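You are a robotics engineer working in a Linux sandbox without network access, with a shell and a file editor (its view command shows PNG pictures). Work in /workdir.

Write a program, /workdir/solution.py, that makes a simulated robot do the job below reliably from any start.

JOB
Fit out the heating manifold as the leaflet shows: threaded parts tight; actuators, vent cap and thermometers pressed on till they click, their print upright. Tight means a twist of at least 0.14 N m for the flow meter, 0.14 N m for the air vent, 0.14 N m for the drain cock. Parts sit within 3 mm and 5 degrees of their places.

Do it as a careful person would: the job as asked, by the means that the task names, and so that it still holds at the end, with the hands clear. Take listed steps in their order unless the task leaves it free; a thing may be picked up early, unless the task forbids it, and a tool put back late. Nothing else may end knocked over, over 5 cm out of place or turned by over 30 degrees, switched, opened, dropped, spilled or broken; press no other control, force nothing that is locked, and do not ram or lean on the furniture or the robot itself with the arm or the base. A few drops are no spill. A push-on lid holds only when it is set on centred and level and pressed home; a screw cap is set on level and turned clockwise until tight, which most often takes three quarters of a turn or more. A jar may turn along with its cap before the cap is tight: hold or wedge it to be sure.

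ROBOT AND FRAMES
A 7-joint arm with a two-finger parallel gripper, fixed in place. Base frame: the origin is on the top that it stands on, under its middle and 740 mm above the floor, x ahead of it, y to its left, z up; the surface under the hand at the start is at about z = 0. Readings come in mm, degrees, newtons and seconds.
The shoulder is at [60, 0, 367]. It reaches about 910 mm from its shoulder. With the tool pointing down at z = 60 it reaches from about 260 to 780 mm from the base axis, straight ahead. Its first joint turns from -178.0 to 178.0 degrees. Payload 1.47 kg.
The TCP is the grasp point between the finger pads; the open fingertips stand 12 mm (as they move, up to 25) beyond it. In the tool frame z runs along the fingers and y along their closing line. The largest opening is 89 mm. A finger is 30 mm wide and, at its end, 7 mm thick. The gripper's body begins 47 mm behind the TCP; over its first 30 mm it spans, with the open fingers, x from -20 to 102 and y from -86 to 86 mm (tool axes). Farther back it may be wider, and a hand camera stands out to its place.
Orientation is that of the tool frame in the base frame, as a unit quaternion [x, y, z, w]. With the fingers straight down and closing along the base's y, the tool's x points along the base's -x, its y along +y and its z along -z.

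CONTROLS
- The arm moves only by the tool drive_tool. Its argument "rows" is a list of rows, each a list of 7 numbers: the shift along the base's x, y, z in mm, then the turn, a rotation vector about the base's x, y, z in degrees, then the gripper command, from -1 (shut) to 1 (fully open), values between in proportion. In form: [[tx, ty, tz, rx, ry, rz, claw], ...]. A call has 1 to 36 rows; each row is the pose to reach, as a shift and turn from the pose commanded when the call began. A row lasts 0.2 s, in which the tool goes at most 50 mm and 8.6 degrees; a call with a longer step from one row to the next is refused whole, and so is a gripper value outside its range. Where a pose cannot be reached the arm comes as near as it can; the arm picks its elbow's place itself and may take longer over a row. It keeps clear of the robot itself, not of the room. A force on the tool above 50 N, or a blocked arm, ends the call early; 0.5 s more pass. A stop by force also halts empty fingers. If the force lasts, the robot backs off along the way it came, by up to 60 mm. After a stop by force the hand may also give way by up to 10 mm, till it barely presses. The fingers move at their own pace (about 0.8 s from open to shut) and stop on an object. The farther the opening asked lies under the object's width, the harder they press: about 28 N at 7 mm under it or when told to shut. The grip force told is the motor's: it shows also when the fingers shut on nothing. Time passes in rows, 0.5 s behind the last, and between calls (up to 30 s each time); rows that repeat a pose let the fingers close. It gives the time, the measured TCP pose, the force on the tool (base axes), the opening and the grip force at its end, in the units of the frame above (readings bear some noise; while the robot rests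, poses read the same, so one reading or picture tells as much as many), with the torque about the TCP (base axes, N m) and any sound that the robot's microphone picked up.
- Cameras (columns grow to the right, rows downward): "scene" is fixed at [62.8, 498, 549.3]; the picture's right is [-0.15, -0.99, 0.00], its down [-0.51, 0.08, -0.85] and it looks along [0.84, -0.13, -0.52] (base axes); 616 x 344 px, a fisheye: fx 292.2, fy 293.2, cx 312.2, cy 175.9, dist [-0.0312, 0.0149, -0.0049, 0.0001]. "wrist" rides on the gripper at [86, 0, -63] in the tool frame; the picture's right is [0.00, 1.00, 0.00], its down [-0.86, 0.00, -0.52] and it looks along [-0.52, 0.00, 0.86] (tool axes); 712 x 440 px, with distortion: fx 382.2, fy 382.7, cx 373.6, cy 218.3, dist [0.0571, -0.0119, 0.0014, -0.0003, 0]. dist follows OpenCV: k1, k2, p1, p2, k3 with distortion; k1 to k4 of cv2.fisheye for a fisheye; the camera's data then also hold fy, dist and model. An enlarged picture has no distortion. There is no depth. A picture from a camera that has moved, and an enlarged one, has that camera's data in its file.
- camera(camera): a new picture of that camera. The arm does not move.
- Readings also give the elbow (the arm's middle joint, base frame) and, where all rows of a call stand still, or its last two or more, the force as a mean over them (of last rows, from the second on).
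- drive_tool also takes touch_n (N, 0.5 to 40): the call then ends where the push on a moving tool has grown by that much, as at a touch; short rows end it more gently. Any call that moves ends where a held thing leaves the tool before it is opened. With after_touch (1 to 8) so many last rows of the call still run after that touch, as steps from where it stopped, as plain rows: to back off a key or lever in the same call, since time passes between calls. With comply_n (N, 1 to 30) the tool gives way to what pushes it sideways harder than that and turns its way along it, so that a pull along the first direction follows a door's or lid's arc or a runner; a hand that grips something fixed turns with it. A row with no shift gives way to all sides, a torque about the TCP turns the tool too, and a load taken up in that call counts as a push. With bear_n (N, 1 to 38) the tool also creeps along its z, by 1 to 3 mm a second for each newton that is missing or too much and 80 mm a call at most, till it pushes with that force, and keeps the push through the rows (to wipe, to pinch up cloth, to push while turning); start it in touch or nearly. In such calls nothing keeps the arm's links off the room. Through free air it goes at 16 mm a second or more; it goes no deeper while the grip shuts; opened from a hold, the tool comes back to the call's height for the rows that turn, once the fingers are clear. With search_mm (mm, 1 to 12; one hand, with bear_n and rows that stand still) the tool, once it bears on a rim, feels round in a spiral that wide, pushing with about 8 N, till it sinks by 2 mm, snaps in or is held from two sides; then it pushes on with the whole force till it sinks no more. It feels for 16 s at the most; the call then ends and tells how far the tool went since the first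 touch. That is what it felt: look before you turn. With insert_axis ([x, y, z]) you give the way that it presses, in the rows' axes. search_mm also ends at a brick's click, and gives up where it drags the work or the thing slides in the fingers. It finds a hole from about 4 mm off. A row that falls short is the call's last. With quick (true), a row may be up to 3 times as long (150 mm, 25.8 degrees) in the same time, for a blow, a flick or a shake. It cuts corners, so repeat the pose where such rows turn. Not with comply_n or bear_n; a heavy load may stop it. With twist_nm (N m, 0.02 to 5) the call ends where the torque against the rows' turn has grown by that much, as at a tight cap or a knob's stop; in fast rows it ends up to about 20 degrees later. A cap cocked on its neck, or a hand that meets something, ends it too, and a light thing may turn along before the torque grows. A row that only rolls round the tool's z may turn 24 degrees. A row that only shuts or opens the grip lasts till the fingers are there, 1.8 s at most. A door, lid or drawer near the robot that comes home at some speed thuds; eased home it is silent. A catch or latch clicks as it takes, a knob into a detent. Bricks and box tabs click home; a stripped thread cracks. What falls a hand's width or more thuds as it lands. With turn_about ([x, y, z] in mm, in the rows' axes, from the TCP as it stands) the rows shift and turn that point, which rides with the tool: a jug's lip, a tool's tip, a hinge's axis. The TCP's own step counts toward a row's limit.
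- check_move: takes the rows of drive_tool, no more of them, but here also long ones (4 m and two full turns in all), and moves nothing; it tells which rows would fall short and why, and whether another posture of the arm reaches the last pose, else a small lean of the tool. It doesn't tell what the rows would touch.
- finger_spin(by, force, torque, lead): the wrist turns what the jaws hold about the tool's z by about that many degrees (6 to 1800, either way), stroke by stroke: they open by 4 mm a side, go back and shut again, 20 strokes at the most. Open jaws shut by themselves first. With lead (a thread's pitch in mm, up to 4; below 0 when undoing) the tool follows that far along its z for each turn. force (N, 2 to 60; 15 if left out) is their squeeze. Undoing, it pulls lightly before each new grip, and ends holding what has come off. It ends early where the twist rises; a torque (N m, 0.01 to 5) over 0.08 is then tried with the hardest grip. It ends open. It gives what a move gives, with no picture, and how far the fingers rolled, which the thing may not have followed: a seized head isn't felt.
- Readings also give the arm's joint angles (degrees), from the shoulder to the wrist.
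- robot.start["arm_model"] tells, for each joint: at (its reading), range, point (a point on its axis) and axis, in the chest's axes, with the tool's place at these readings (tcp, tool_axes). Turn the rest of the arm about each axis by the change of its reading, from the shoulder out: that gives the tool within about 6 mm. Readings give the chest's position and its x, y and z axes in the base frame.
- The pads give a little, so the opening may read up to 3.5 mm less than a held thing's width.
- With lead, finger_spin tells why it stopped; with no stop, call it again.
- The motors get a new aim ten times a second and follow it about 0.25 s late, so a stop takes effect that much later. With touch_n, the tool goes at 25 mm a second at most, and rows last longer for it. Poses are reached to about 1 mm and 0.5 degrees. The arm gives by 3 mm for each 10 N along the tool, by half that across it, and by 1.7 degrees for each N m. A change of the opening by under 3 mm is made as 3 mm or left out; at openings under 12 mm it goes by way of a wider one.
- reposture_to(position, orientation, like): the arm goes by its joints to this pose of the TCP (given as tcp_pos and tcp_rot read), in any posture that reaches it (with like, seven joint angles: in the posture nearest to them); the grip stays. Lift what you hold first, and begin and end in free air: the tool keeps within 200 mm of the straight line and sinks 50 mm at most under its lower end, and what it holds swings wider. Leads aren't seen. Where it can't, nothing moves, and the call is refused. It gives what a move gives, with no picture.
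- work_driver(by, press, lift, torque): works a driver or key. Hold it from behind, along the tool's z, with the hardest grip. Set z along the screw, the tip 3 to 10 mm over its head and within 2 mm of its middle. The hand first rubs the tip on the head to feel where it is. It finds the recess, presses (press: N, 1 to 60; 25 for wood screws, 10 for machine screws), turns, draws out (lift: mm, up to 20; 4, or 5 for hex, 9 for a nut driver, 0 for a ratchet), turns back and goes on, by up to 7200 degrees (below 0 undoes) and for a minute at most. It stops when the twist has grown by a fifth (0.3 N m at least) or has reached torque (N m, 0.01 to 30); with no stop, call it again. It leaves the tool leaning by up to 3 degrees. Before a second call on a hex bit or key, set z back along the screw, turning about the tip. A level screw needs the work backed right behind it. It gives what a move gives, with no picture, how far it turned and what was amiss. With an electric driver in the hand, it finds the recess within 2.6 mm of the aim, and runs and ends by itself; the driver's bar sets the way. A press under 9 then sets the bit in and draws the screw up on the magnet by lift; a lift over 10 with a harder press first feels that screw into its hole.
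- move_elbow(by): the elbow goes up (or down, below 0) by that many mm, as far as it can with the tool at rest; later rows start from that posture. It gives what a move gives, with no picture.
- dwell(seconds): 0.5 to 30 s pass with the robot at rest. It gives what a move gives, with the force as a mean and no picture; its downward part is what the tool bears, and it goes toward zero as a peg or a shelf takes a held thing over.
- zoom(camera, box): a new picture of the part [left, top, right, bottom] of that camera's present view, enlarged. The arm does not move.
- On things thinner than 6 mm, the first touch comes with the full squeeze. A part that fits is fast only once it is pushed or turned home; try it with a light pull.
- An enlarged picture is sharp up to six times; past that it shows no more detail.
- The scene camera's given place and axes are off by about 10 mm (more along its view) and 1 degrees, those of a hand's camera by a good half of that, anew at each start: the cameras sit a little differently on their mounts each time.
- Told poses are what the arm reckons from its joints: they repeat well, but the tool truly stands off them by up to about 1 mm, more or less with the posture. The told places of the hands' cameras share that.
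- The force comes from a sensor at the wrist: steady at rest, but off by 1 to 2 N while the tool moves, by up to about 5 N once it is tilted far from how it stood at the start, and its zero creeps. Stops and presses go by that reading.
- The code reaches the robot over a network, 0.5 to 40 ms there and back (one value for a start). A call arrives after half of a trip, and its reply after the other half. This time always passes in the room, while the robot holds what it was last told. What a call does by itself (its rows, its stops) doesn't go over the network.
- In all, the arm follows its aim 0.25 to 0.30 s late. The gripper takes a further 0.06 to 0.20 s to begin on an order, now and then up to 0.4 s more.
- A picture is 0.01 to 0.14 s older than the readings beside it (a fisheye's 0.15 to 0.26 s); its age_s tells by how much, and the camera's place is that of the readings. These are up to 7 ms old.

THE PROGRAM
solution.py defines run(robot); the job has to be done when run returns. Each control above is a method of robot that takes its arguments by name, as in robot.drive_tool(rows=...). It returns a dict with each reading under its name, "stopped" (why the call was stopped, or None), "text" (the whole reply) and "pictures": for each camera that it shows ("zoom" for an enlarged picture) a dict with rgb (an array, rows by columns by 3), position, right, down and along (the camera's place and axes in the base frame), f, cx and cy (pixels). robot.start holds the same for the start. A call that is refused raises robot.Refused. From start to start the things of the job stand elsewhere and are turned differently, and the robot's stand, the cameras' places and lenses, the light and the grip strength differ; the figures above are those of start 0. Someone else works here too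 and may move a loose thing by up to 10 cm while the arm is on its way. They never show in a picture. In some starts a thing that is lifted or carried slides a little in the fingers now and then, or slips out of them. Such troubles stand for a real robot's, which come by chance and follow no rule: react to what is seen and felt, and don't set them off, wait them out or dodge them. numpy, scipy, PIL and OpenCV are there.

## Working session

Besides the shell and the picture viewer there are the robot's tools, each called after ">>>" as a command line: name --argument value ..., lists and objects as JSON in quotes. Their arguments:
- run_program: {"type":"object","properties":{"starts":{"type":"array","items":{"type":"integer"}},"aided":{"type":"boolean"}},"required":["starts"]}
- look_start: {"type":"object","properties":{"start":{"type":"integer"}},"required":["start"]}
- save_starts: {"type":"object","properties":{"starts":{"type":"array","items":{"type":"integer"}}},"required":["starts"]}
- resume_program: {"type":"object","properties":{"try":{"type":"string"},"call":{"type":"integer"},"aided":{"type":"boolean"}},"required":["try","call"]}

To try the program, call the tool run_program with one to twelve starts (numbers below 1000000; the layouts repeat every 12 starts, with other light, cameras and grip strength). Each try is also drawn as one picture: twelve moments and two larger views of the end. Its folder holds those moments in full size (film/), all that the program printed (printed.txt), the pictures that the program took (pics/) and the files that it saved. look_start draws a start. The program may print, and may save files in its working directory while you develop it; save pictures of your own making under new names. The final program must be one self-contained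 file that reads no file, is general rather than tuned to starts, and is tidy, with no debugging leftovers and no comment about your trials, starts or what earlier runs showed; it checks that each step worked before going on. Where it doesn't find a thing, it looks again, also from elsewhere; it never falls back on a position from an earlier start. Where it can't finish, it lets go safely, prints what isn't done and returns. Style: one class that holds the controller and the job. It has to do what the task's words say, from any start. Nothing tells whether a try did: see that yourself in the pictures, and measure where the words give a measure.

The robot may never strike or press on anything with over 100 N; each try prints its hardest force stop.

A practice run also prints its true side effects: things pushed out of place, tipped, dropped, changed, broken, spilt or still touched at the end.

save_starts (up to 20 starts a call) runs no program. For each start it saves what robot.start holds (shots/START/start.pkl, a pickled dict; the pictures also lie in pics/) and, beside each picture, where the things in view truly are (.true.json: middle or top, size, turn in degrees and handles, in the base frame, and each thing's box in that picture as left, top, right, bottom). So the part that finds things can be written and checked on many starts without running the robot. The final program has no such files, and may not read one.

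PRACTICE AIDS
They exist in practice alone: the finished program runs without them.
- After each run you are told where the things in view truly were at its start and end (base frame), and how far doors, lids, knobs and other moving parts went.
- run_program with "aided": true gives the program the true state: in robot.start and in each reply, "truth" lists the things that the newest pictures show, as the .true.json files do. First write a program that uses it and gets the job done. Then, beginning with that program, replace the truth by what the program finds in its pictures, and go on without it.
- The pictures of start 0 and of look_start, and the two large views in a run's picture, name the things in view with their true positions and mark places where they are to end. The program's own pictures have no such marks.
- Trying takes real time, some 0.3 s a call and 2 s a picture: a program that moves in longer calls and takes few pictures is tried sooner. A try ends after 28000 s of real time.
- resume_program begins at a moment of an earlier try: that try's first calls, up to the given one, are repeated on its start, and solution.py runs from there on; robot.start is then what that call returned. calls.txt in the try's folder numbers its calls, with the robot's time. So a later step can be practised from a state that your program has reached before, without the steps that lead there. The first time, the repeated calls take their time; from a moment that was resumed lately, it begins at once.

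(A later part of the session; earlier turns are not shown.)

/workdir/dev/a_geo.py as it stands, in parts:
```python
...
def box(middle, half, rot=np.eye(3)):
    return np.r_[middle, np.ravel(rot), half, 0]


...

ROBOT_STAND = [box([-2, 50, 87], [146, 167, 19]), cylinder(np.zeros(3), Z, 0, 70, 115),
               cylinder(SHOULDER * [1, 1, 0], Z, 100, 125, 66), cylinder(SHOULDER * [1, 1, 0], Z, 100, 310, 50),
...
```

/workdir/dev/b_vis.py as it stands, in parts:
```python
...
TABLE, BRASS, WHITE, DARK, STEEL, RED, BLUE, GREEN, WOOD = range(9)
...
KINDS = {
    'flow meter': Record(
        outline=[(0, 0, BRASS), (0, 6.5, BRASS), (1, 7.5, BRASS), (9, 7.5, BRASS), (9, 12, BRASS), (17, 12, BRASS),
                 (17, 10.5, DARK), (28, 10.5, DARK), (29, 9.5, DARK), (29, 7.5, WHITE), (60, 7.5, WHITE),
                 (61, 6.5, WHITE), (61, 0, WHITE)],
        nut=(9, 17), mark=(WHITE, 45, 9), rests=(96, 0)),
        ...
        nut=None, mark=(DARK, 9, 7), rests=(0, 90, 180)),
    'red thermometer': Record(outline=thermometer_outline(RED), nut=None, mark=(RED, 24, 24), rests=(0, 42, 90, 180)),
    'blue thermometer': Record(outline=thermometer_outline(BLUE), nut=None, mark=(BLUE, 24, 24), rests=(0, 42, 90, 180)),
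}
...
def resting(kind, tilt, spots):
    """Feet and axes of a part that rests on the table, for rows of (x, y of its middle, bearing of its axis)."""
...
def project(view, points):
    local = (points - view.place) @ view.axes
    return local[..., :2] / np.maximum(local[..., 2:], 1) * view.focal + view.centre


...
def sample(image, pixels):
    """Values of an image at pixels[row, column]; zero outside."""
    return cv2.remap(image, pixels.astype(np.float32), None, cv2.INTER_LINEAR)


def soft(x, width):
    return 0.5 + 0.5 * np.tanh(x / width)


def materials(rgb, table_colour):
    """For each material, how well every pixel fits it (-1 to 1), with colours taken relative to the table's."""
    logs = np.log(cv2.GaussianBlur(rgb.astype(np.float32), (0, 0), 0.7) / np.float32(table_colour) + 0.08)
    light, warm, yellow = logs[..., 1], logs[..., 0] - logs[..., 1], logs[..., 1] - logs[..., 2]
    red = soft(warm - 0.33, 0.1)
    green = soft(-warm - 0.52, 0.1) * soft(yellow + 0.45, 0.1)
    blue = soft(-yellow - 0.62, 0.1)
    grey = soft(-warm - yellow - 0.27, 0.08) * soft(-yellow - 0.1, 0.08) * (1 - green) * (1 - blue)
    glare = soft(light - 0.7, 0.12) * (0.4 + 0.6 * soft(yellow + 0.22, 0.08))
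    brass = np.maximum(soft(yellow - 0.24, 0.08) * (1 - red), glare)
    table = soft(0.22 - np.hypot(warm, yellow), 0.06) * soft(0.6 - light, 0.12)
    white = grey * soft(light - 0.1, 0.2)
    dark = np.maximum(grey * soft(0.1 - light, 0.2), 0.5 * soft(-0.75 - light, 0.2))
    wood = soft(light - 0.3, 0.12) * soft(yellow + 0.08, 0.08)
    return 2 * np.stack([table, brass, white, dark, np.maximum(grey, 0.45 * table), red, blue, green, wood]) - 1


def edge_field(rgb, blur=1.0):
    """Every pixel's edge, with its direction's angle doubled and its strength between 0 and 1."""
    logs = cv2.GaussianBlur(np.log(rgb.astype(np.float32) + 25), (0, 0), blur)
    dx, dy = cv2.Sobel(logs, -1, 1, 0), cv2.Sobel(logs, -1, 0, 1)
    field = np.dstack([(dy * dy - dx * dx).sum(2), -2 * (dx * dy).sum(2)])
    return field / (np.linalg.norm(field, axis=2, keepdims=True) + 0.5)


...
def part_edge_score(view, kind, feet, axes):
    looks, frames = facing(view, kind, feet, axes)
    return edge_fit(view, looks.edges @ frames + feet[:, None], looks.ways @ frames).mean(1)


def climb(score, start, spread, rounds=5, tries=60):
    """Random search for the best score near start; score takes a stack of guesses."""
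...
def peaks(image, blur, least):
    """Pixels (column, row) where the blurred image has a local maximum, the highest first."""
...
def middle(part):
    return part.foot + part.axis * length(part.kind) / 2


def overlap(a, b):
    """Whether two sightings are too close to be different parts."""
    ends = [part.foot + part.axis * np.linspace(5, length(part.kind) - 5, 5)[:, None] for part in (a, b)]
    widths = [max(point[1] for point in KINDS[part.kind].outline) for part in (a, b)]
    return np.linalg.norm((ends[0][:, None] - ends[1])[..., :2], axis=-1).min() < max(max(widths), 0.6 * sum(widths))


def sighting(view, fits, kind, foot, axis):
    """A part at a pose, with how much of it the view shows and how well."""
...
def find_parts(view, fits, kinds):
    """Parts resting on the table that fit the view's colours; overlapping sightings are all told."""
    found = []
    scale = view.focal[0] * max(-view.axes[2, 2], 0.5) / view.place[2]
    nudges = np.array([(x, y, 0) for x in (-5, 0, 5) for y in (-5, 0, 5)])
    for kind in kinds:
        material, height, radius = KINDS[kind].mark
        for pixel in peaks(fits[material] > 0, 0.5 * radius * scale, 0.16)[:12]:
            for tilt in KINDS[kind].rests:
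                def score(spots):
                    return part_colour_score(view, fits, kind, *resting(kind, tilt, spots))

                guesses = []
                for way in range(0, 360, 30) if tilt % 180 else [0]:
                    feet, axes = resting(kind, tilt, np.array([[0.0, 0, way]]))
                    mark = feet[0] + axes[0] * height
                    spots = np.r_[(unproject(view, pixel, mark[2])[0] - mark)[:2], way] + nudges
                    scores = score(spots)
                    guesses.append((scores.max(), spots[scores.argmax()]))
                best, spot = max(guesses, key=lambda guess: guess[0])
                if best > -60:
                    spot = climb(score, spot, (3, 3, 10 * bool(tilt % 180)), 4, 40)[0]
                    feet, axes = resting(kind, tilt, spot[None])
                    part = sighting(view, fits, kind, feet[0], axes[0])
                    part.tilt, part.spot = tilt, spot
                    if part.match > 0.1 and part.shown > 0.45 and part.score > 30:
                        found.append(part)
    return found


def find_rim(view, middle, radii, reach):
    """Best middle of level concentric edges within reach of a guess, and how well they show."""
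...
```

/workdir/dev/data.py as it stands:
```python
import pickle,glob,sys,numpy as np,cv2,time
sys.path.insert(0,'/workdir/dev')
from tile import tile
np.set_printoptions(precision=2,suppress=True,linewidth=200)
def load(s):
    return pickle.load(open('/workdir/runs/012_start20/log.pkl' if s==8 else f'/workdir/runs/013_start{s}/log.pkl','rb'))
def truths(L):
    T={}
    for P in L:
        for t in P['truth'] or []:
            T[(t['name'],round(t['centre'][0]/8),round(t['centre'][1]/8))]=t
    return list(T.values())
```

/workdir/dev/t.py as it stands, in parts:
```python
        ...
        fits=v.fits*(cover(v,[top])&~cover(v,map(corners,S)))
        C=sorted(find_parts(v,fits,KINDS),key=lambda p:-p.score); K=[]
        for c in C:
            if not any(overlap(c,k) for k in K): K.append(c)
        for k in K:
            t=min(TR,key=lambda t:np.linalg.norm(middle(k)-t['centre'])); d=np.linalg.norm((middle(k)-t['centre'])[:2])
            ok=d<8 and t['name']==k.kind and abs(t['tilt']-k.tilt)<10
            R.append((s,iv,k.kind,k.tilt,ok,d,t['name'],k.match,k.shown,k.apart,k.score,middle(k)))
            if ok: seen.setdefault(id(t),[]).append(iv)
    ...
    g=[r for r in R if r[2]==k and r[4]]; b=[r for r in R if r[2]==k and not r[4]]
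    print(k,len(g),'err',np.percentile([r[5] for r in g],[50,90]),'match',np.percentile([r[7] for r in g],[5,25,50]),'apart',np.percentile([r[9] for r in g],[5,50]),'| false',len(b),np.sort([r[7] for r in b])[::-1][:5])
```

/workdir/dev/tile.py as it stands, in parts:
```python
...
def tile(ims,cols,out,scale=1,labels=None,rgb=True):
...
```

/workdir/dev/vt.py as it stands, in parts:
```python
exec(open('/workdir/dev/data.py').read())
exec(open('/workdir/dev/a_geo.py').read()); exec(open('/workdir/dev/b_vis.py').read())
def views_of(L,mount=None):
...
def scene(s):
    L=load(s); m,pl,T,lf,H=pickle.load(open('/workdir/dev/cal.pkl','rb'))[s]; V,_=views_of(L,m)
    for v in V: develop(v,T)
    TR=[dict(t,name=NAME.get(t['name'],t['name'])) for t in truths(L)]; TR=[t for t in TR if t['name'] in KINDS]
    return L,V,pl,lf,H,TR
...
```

View /workdir/v/a.png

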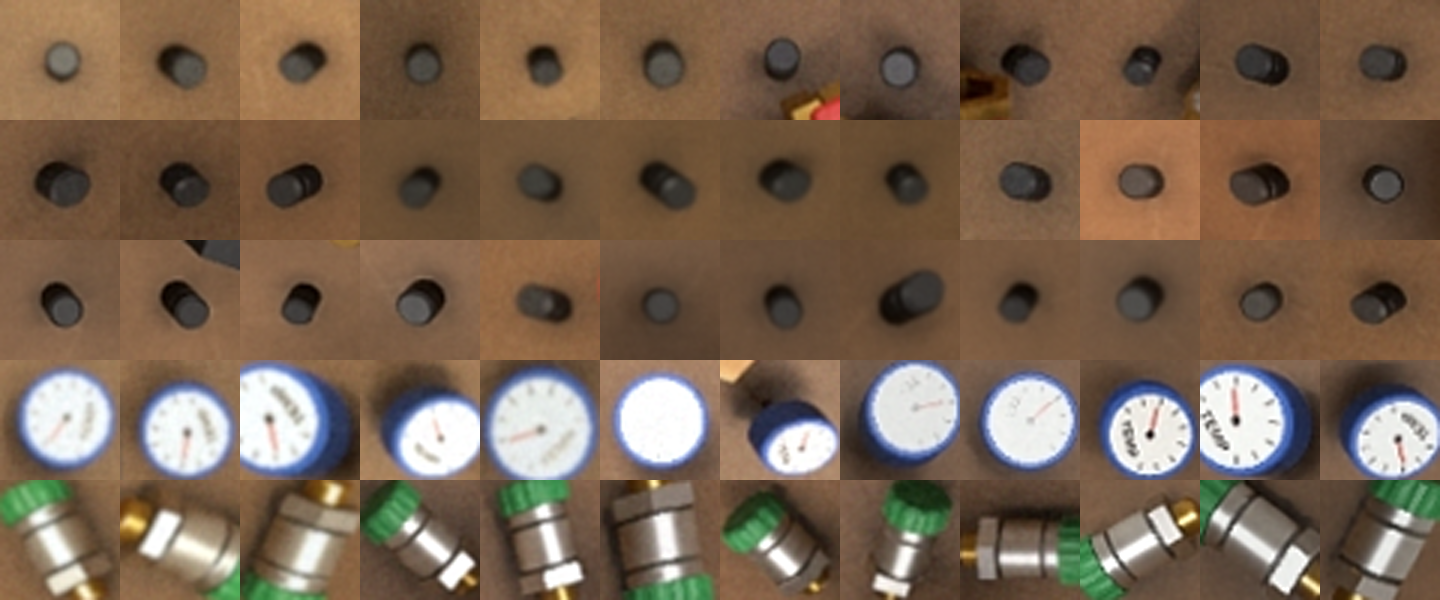

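```bash
cd /workdir && python3 - <<'E'
s=open('dev/b_vis.py').read()
a=s.index("def materials("); b=s.index("def edge_field")
s=s[:a]+'''def materials(rgb, table_colour):
    """For each material, how well every pixel fits it (-1 to 1), with colours taken relative to the table's."""
    logs = np.log(cv2.GaussianBlur(rgb.astype(np.float32), (0, 0), 0.6) / np.float32(table_colour) + 0.08)
    tones = np.dstack([logs[..., 1], logs[..., 0] - logs[..., 1], logs[..., 1] - logs[..., 2]])
    bare = ((np.hypot(tones[..., 1], tones[..., 2]) < 0.17) & (np.abs(tones[..., 0]) < 0.55)).astype(np.float32)[..., None]
    nearby = cv2.blur(tones * bare, (61, 61)) / (cv2.blur(bare, (61, 61))[..., None] + 0.05)
    light, warm, yellow = np.moveaxis(tones, 2, 0)
    shade, local_warm, local_yellow = np.moveaxis(tones - nearby, 2, 0)
    red = soft(warm - 0.22 - 0.6 * np.maximum(yellow, 0), 0.1)
    green = soft(-warm - 0.45, 0.1) * soft(yellow + 0.2, 0.1)
    blue = soft(-yellow - 0.48, 0.07)
    grey = soft(-local_warm - local_yellow - 0.19, 0.07) * soft(-yellow - 0.06, 0.06) * (1 - green) * (1 - blue)
    glare = soft(light - 0.65, 0.12) * (0.55 + 0.45 * soft(yellow + 0.2, 0.08)) * soft(warm + 0.4, 0.05)
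    brass = np.maximum(soft(yellow - 0.2, 0.08) * (1 - red) * (1 - green), glare)
    table = soft(0.15 - np.hypot(local_warm, local_yellow), 0.05) * soft(0.5 - shade, 0.12)
    white = grey * soft(light - 0.1, 0.2)
    dark = np.maximum(grey * soft(0.3 - shade, 0.2), 0.7 * soft(-0.7 - shade, 0.2) * (1 - red) * (1 - brass))
    wood = soft(light - 0.3, 0.12) * soft(yellow + 0.08, 0.08)
    return 2 * np.stack([table, brass, white, dark, np.maximum(grey, 0.48 * table), red, blue, green, wood]) - 1


'''+s[b:]
s=s.replace("mark=(RED, 24, 24), rests=(0, 42, 90, 180)","mark=(RED, 24, 30), rests=(0, 42, 90, 180)").replace("mark=(BLUE, 24, 24)","mark=(BLUE, 24, 30)")
s=s.replace("peaks(fits[material] > 0, 0.5 * radius * scale, 0.16)[:12]","peaks(fits[material] > 0, 0.5 * radius * scale, 2.4 / radius if radius > 20 else 0.18)[:12]")
s=s.replace("""                    feet, axes = resting(kind, tilt, spot[None])
                    part = sighting(view, fits, kind, feet[0], axes[0])
                    part.tilt, part.spot = tilt, spot
                    if part.match > 0.1 and part.shown > 0.45 and part.score > 30:
                        found.append(part)
""","""                    feet, axes = resting(kind, tilt, spot[None])
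                    part = sighting(view, fits, kind, feet[0], axes[0])
                    if part.match > 0.1 and part.shown > 0.45 and part.score > 30:
                        spot, part.outline = climb(lambda spots: part_edge_score(view, kind, *resting(kind, tilt, spots)),
                                                   spot, (0.8, 0.8, 3 * bool(tilt % 180)), 4, 50)
                        (part.foot,), (part.axis,) = resting(kind, tilt, spot[None])
                        part.tilt = tilt
                        found.append(part)
""")
open('dev/b_vis.py','w').write(s)
s=open('dev/t.py').read()
s=s.replace("k.score,middle(k)))","k.score,middle(k),k.outline,cv2.getRectSubPix(v.rgb,(60,60),tuple(project(v,middle(k)).tolist()))))")
s=s.replace("'| false'","'edge',np.percentile([r[12] for r in g],[5,25,50]),'| false'")
s+='''
B=sorted([r for r in R if not r[4]],key=lambda r:-r[7]-r[12])[:72]
tile([r[13] for r in B],12,'v/a.png',2,[f"{r[2].split()[-1][:4]}{r[3]} {r[7]*10:.0f} {r[12]*10:.0f}" for r in B])
'''
open('dev/t.py','w').write(s)
E
python3 dev/t.py
```

```text
0 8.2 missed [('red thermometer', [-7.0, 12.0, 15.0])] not in survey []
1 6.8 missed [] not in survey []
2 7.4 missed [] not in survey [('lock ring', [-232.0, 183.0, 7.0]), ('valve insert', [187.0, -395.0, 15.0])]
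3 7.2 missed [] not in survey []
4 7.2 missed [] not in survey []
5 6.5 missed [('red thermometer', [-62.0, -453.0, 15.0])] not in survey []
6 7.0 missed [] not in survey []
7 6.1 missed [] not in survey [('flow meter', [-262.0, 237.0, 11.0]), ('vent cap', [-109.0, 471.0, 7.0])]
8 7.7 missed [] not in survey [('drain cock', [-249.0, 262.0, 14.0])]
9 6.4 missed [] not in survey [('flow meter', [-257.0, 208.0, 11.0])]
10 7.3 missed [] not in survey [('lock ring', [-230.0, 316.0, 7.0])]
11 7.3 missed [] not in survey [('valve insert', [83.0, 41.0, 15.0]), ('flow meter', [-235.0, 178.0, 11.0])]
[-296.83 -497.49    7.  ] [267.16 540.18  27.  ]
flow meter 149 err [1.16 2.84] match [0.55 0.66 0.72] apart [0.91 0.98] edge [0.44 0.51 0.56] | false 36 [0.98 0.97 0.97 0.97 0.97]
drain cock 42 err [1.61 3.06] match [0.52 0.58 0.65] apart [0.84 0.97] edge [0.36 0.42 0.48] | false 10 [0.85 0.73 0.5  0.32 0.26]
air vent 46 err [1.38 3.37] match [0.59 0.79 0.89] apart [0.49 0.94] edge [0.13 0.25 0.35] | false 179 [0.94 0.87 0.84 0.82 0.81]
actuator 230 err [1.15 2.48] match [0.41 0.57 0.64] apart [0.68 0.96] edge [0.43 0.62 0.68] | false 16 [0.97 0.85 0.79 0.72 0.64]
valve insert 129 err [1.43 2.49] match [0.28 0.79 0.92] apart [0.92 0.98] edge [0.43 0.56 0.71] | false 205 [0.97 0.95 0.94 0.93 0.93]
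lock ring 128 err [1.46 3.04] match [0.93 0.97 0.99] apart [0.69 0.87] edge [0.52 0.65 0.68] | false 7 [0.99 0.99 0.94 0.72 0.67]
vent cap 23 err [1.14 2.35] match [0.4  0.43 0.48] apart [0.96 0.98] edge [0.51 0.59 0.64] | false 395 [0.99 0.98 0.98 0.98 0.98]
red thermometer 29 err [0.85 1.84] match [0.56 0.69 0.82] apart [0.78 0.94] edge [0.57 0.83 0.87] | false 53 [0.59 0.58 0.58 0.55 0.55]
blue thermometer 37 err [0.85 1.92] match [0.67 0.72 0.76] apart [0.51 0.79] edge [0.74 0.85 0.88] | false 45 [0.6  0.58 0.56 0.55 0.53]
```

View /workdir/v/a.png

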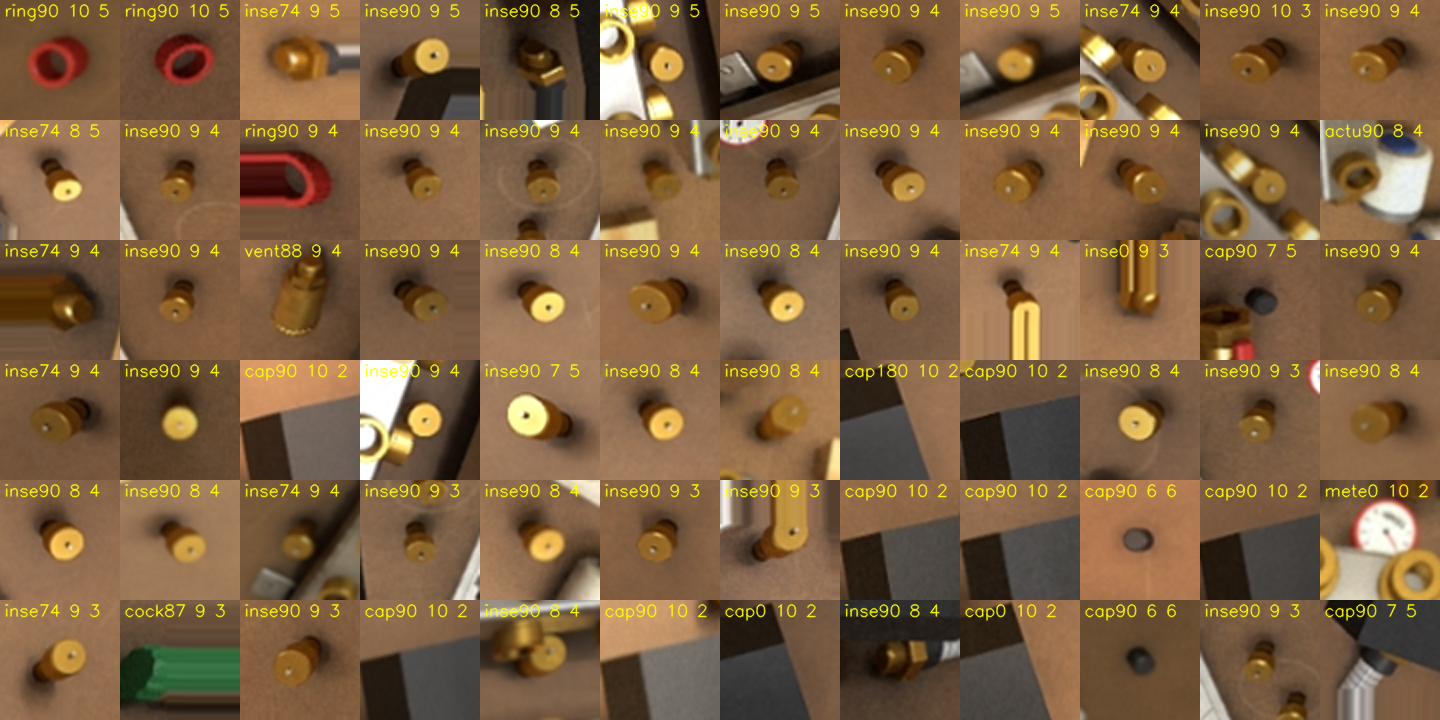

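```bash
cd /workdir && cat > dev/t2.py <<'E'
exec(open('/workdir/dev/vt.py').read())
ims=[]
for s in range(12):
    L,V,pl,lf,H,TR=scene(s)
    g=np.mgrid[300:-250:-1.5,330:-260:-1.5]; pts=np.dstack([g[0],g[1],0*g[0]+104])
    A=np.stack([np.where(sample(v.clear.astype('f4'),project(v,pts))[...,None]>.9,sample(v.rgb,project(v,pts)),np.nan) for v in V[:8]])
    im=np.nan_to_num(np.nanmedian(A,0)).astype('u1').copy()
    f=lambda x,y:(int((330-y)/1.5),int((300-x)/1.5))
    cv2.rectangle(im,f(144,217),f(-148,-117),(0,255,0)); ims.append(im)
tile(ims,4,'v/a.png',.95)
E
python3 dev/t2.py 2>/dev/null
```

```text
(no output)
```

View /workdir/v/a.png

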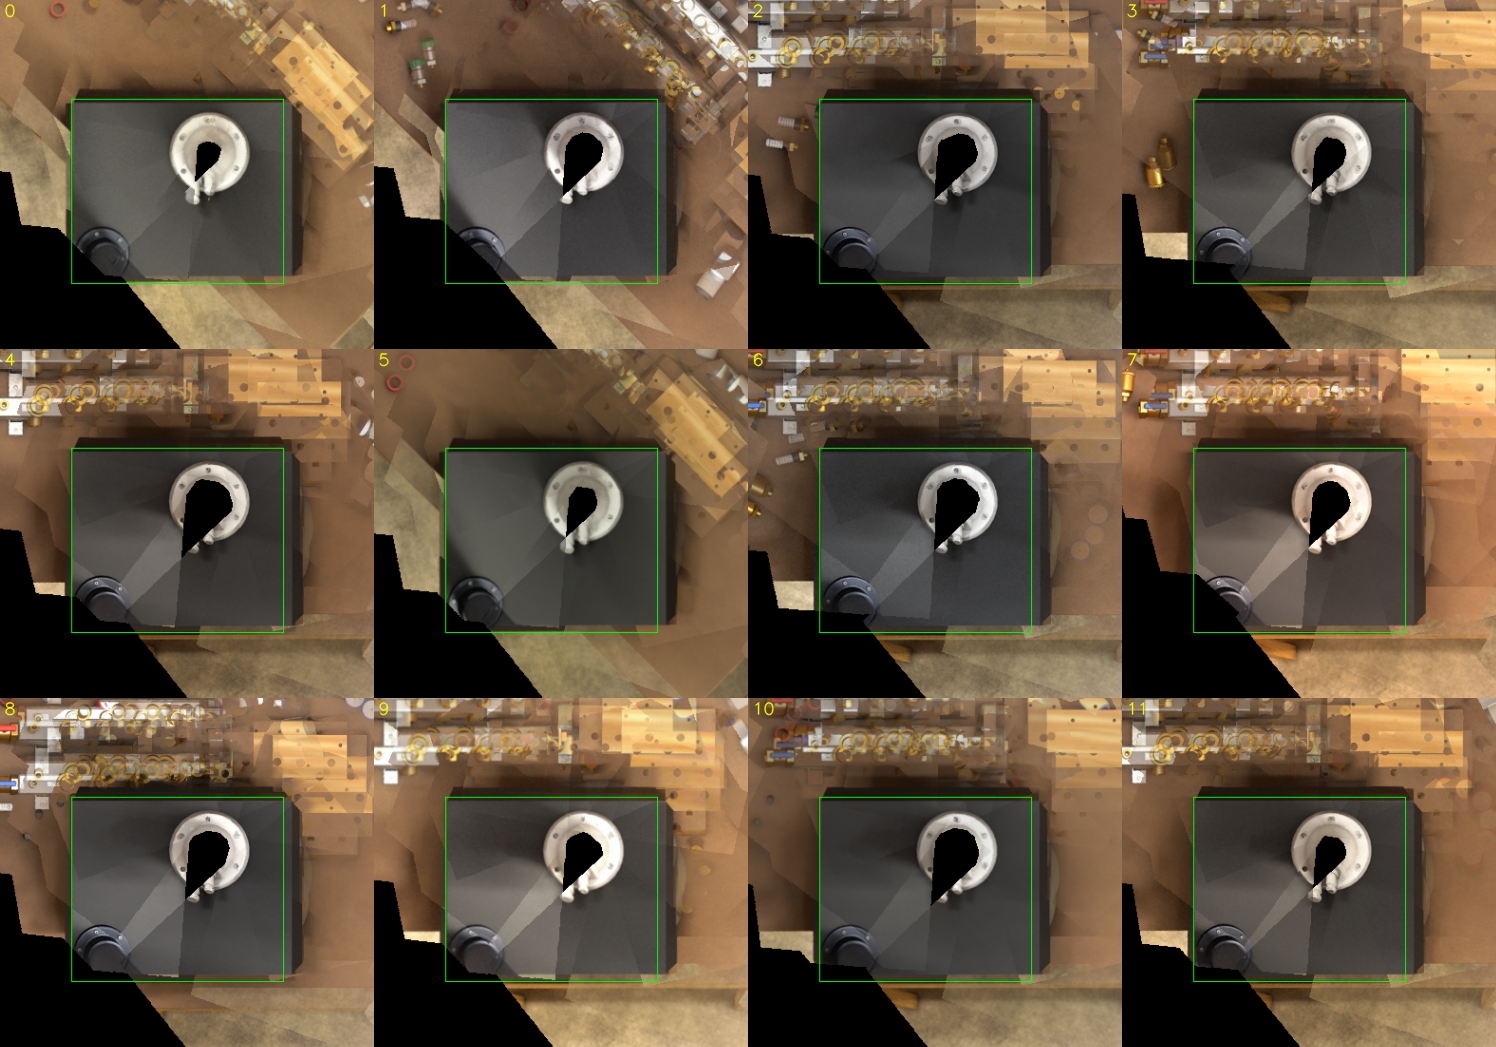

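```bash
cd /workdir && python3 - <<'E'
s=open('dev/a_geo.py').read()
s=s.replace("box([-2, 50, 87], [146, 167, 19])","box([4, 42, 86], [142, 177, 19])")
open('dev/a_geo.py','w').write(s)
s=open('dev/b_vis.py').read()
s=s.replace("""                        part.tilt = tilt
                        found.append(part)
    return found
""","""                        part.tilt = tilt
                        part.worth = part.score * (part.outline + 0.1) ** 2 * (1 if tilt == KINDS[kind].rests[0] else 0.7)
                        found.append(part)
    kept = []
    for part in sorted(found, key=lambda part: -part.worth):
        if part.outline > 0.12 and not any(overlap(part, other) for other in kept):
            kept.append(part)
    return [part for part in kept if part.match > 0.25 and part.apart > 0.2 and part.shown > 0.6
            and part.outline > (0.15 if part.kind == 'air vent' else 0.33)]
""")
s=s.replace("Parts resting on the table that fit the view's colours; overlapping sightings are all told.","The parts that a view shows resting on the table.")
open('dev/b_vis.py','w').write(s)
s=open('dev/t.py').read()
s=s.replace("""        C=sorted(find_parts(v,fits,KINDS),key=lambda p:-p.score); K=[]
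        for c in C:
            if not any(overlap(c,k) for k in K): K.append(c)
""","        K=find_parts(v,fits,KINDS)\n")
open('dev/t.py','w').write(s)
E
python3 dev/t.py
```

```text
0 7.7 missed [('red thermometer', [-7.0, 12.0, 15.0])] not in survey []
1 6.2 missed [] not in survey []
2 6.8 missed [] not in survey [('lock ring', [-232.0, 183.0, 7.0]), ('valve insert', [187.0, -395.0, 15.0])]
3 6.2 missed [] not in survey []
4 6.4 missed [] not in survey [('flow meter', [-252.0, 272.0, 11.0])]
5 6.0 missed [('red thermometer', [-62.0, -453.0, 15.0])] not in survey []
6 6.5 missed [] not in survey []
7 5.7 missed [] not in survey [('flow meter', [-262.0, 237.0, 11.0])]
8 7.3 missed [] not in survey [('drain cock', [-249.0, 262.0, 14.0])]
9 5.9 missed [] not in survey [('valve insert', [84.0, 37.0, 15.0]), ('flow meter', [-257.0, 208.0, 11.0]), ('red thermometer', [69.0, -214.0, 15.0])]
10 6.9 missed [] not in survey [('lock ring', [-230.0, 316.0, 7.0])]
11 7.1 missed [] not in survey [('flow meter', [-235.0, 178.0, 11.0])]
[-296.83 -497.49    7.  ] [267.16 540.18  27.  ]
flow meter 146 err [1.15 2.82] match [0.55 0.66 0.72] apart [0.9  0.98] edge [0.45 0.51 0.56] | false 0 []
drain cock 41 err [1.6 3.1] match [0.52 0.59 0.65] apart [0.84 0.97] edge [0.38 0.43 0.48] | false 2 [0.73 0.26]
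air vent 40 err [1.26 2.47] match [0.63 0.83 0.91] apart [0.52 0.95] edge [0.2  0.31 0.37] | false 6 [0.97 0.87 0.72 0.57 0.55]
actuator 223 err [1.14 2.23] match [0.39 0.57 0.64] apart [0.69 0.96] edge [0.51 0.63 0.68] | false 0 []
valve insert 179 err [1.69 3.  ] match [0.36 0.85 0.92] apart [0.86 0.98] edge [0.45 0.55 0.67] | false 4 [0.9  0.85 0.84 0.82]
lock ring 128 err [1.46 3.17] match [0.93 0.97 0.99] apart [0.69 0.87] edge [0.55 0.65 0.68] | false 0 []
vent cap 36 err [1.37 2.3 ] match [0.3  0.4  0.45] apart [0.96 0.98] edge [0.53 0.61 0.65] | false 0 []
red thermometer 28 err [0.84 1.77] match [0.56 0.69 0.8 ] apart [0.77 0.94] edge [0.72 0.83 0.87] | false 12 [0.47 0.44 0.43 0.43 0.43]
blue thermometer 37 err [0.85 1.92] match [0.67 0.72 0.76] apart [0.51 0.79] edge [0.74 0.85 0.88] | false 3 [0.46 0.44 0.43]
```

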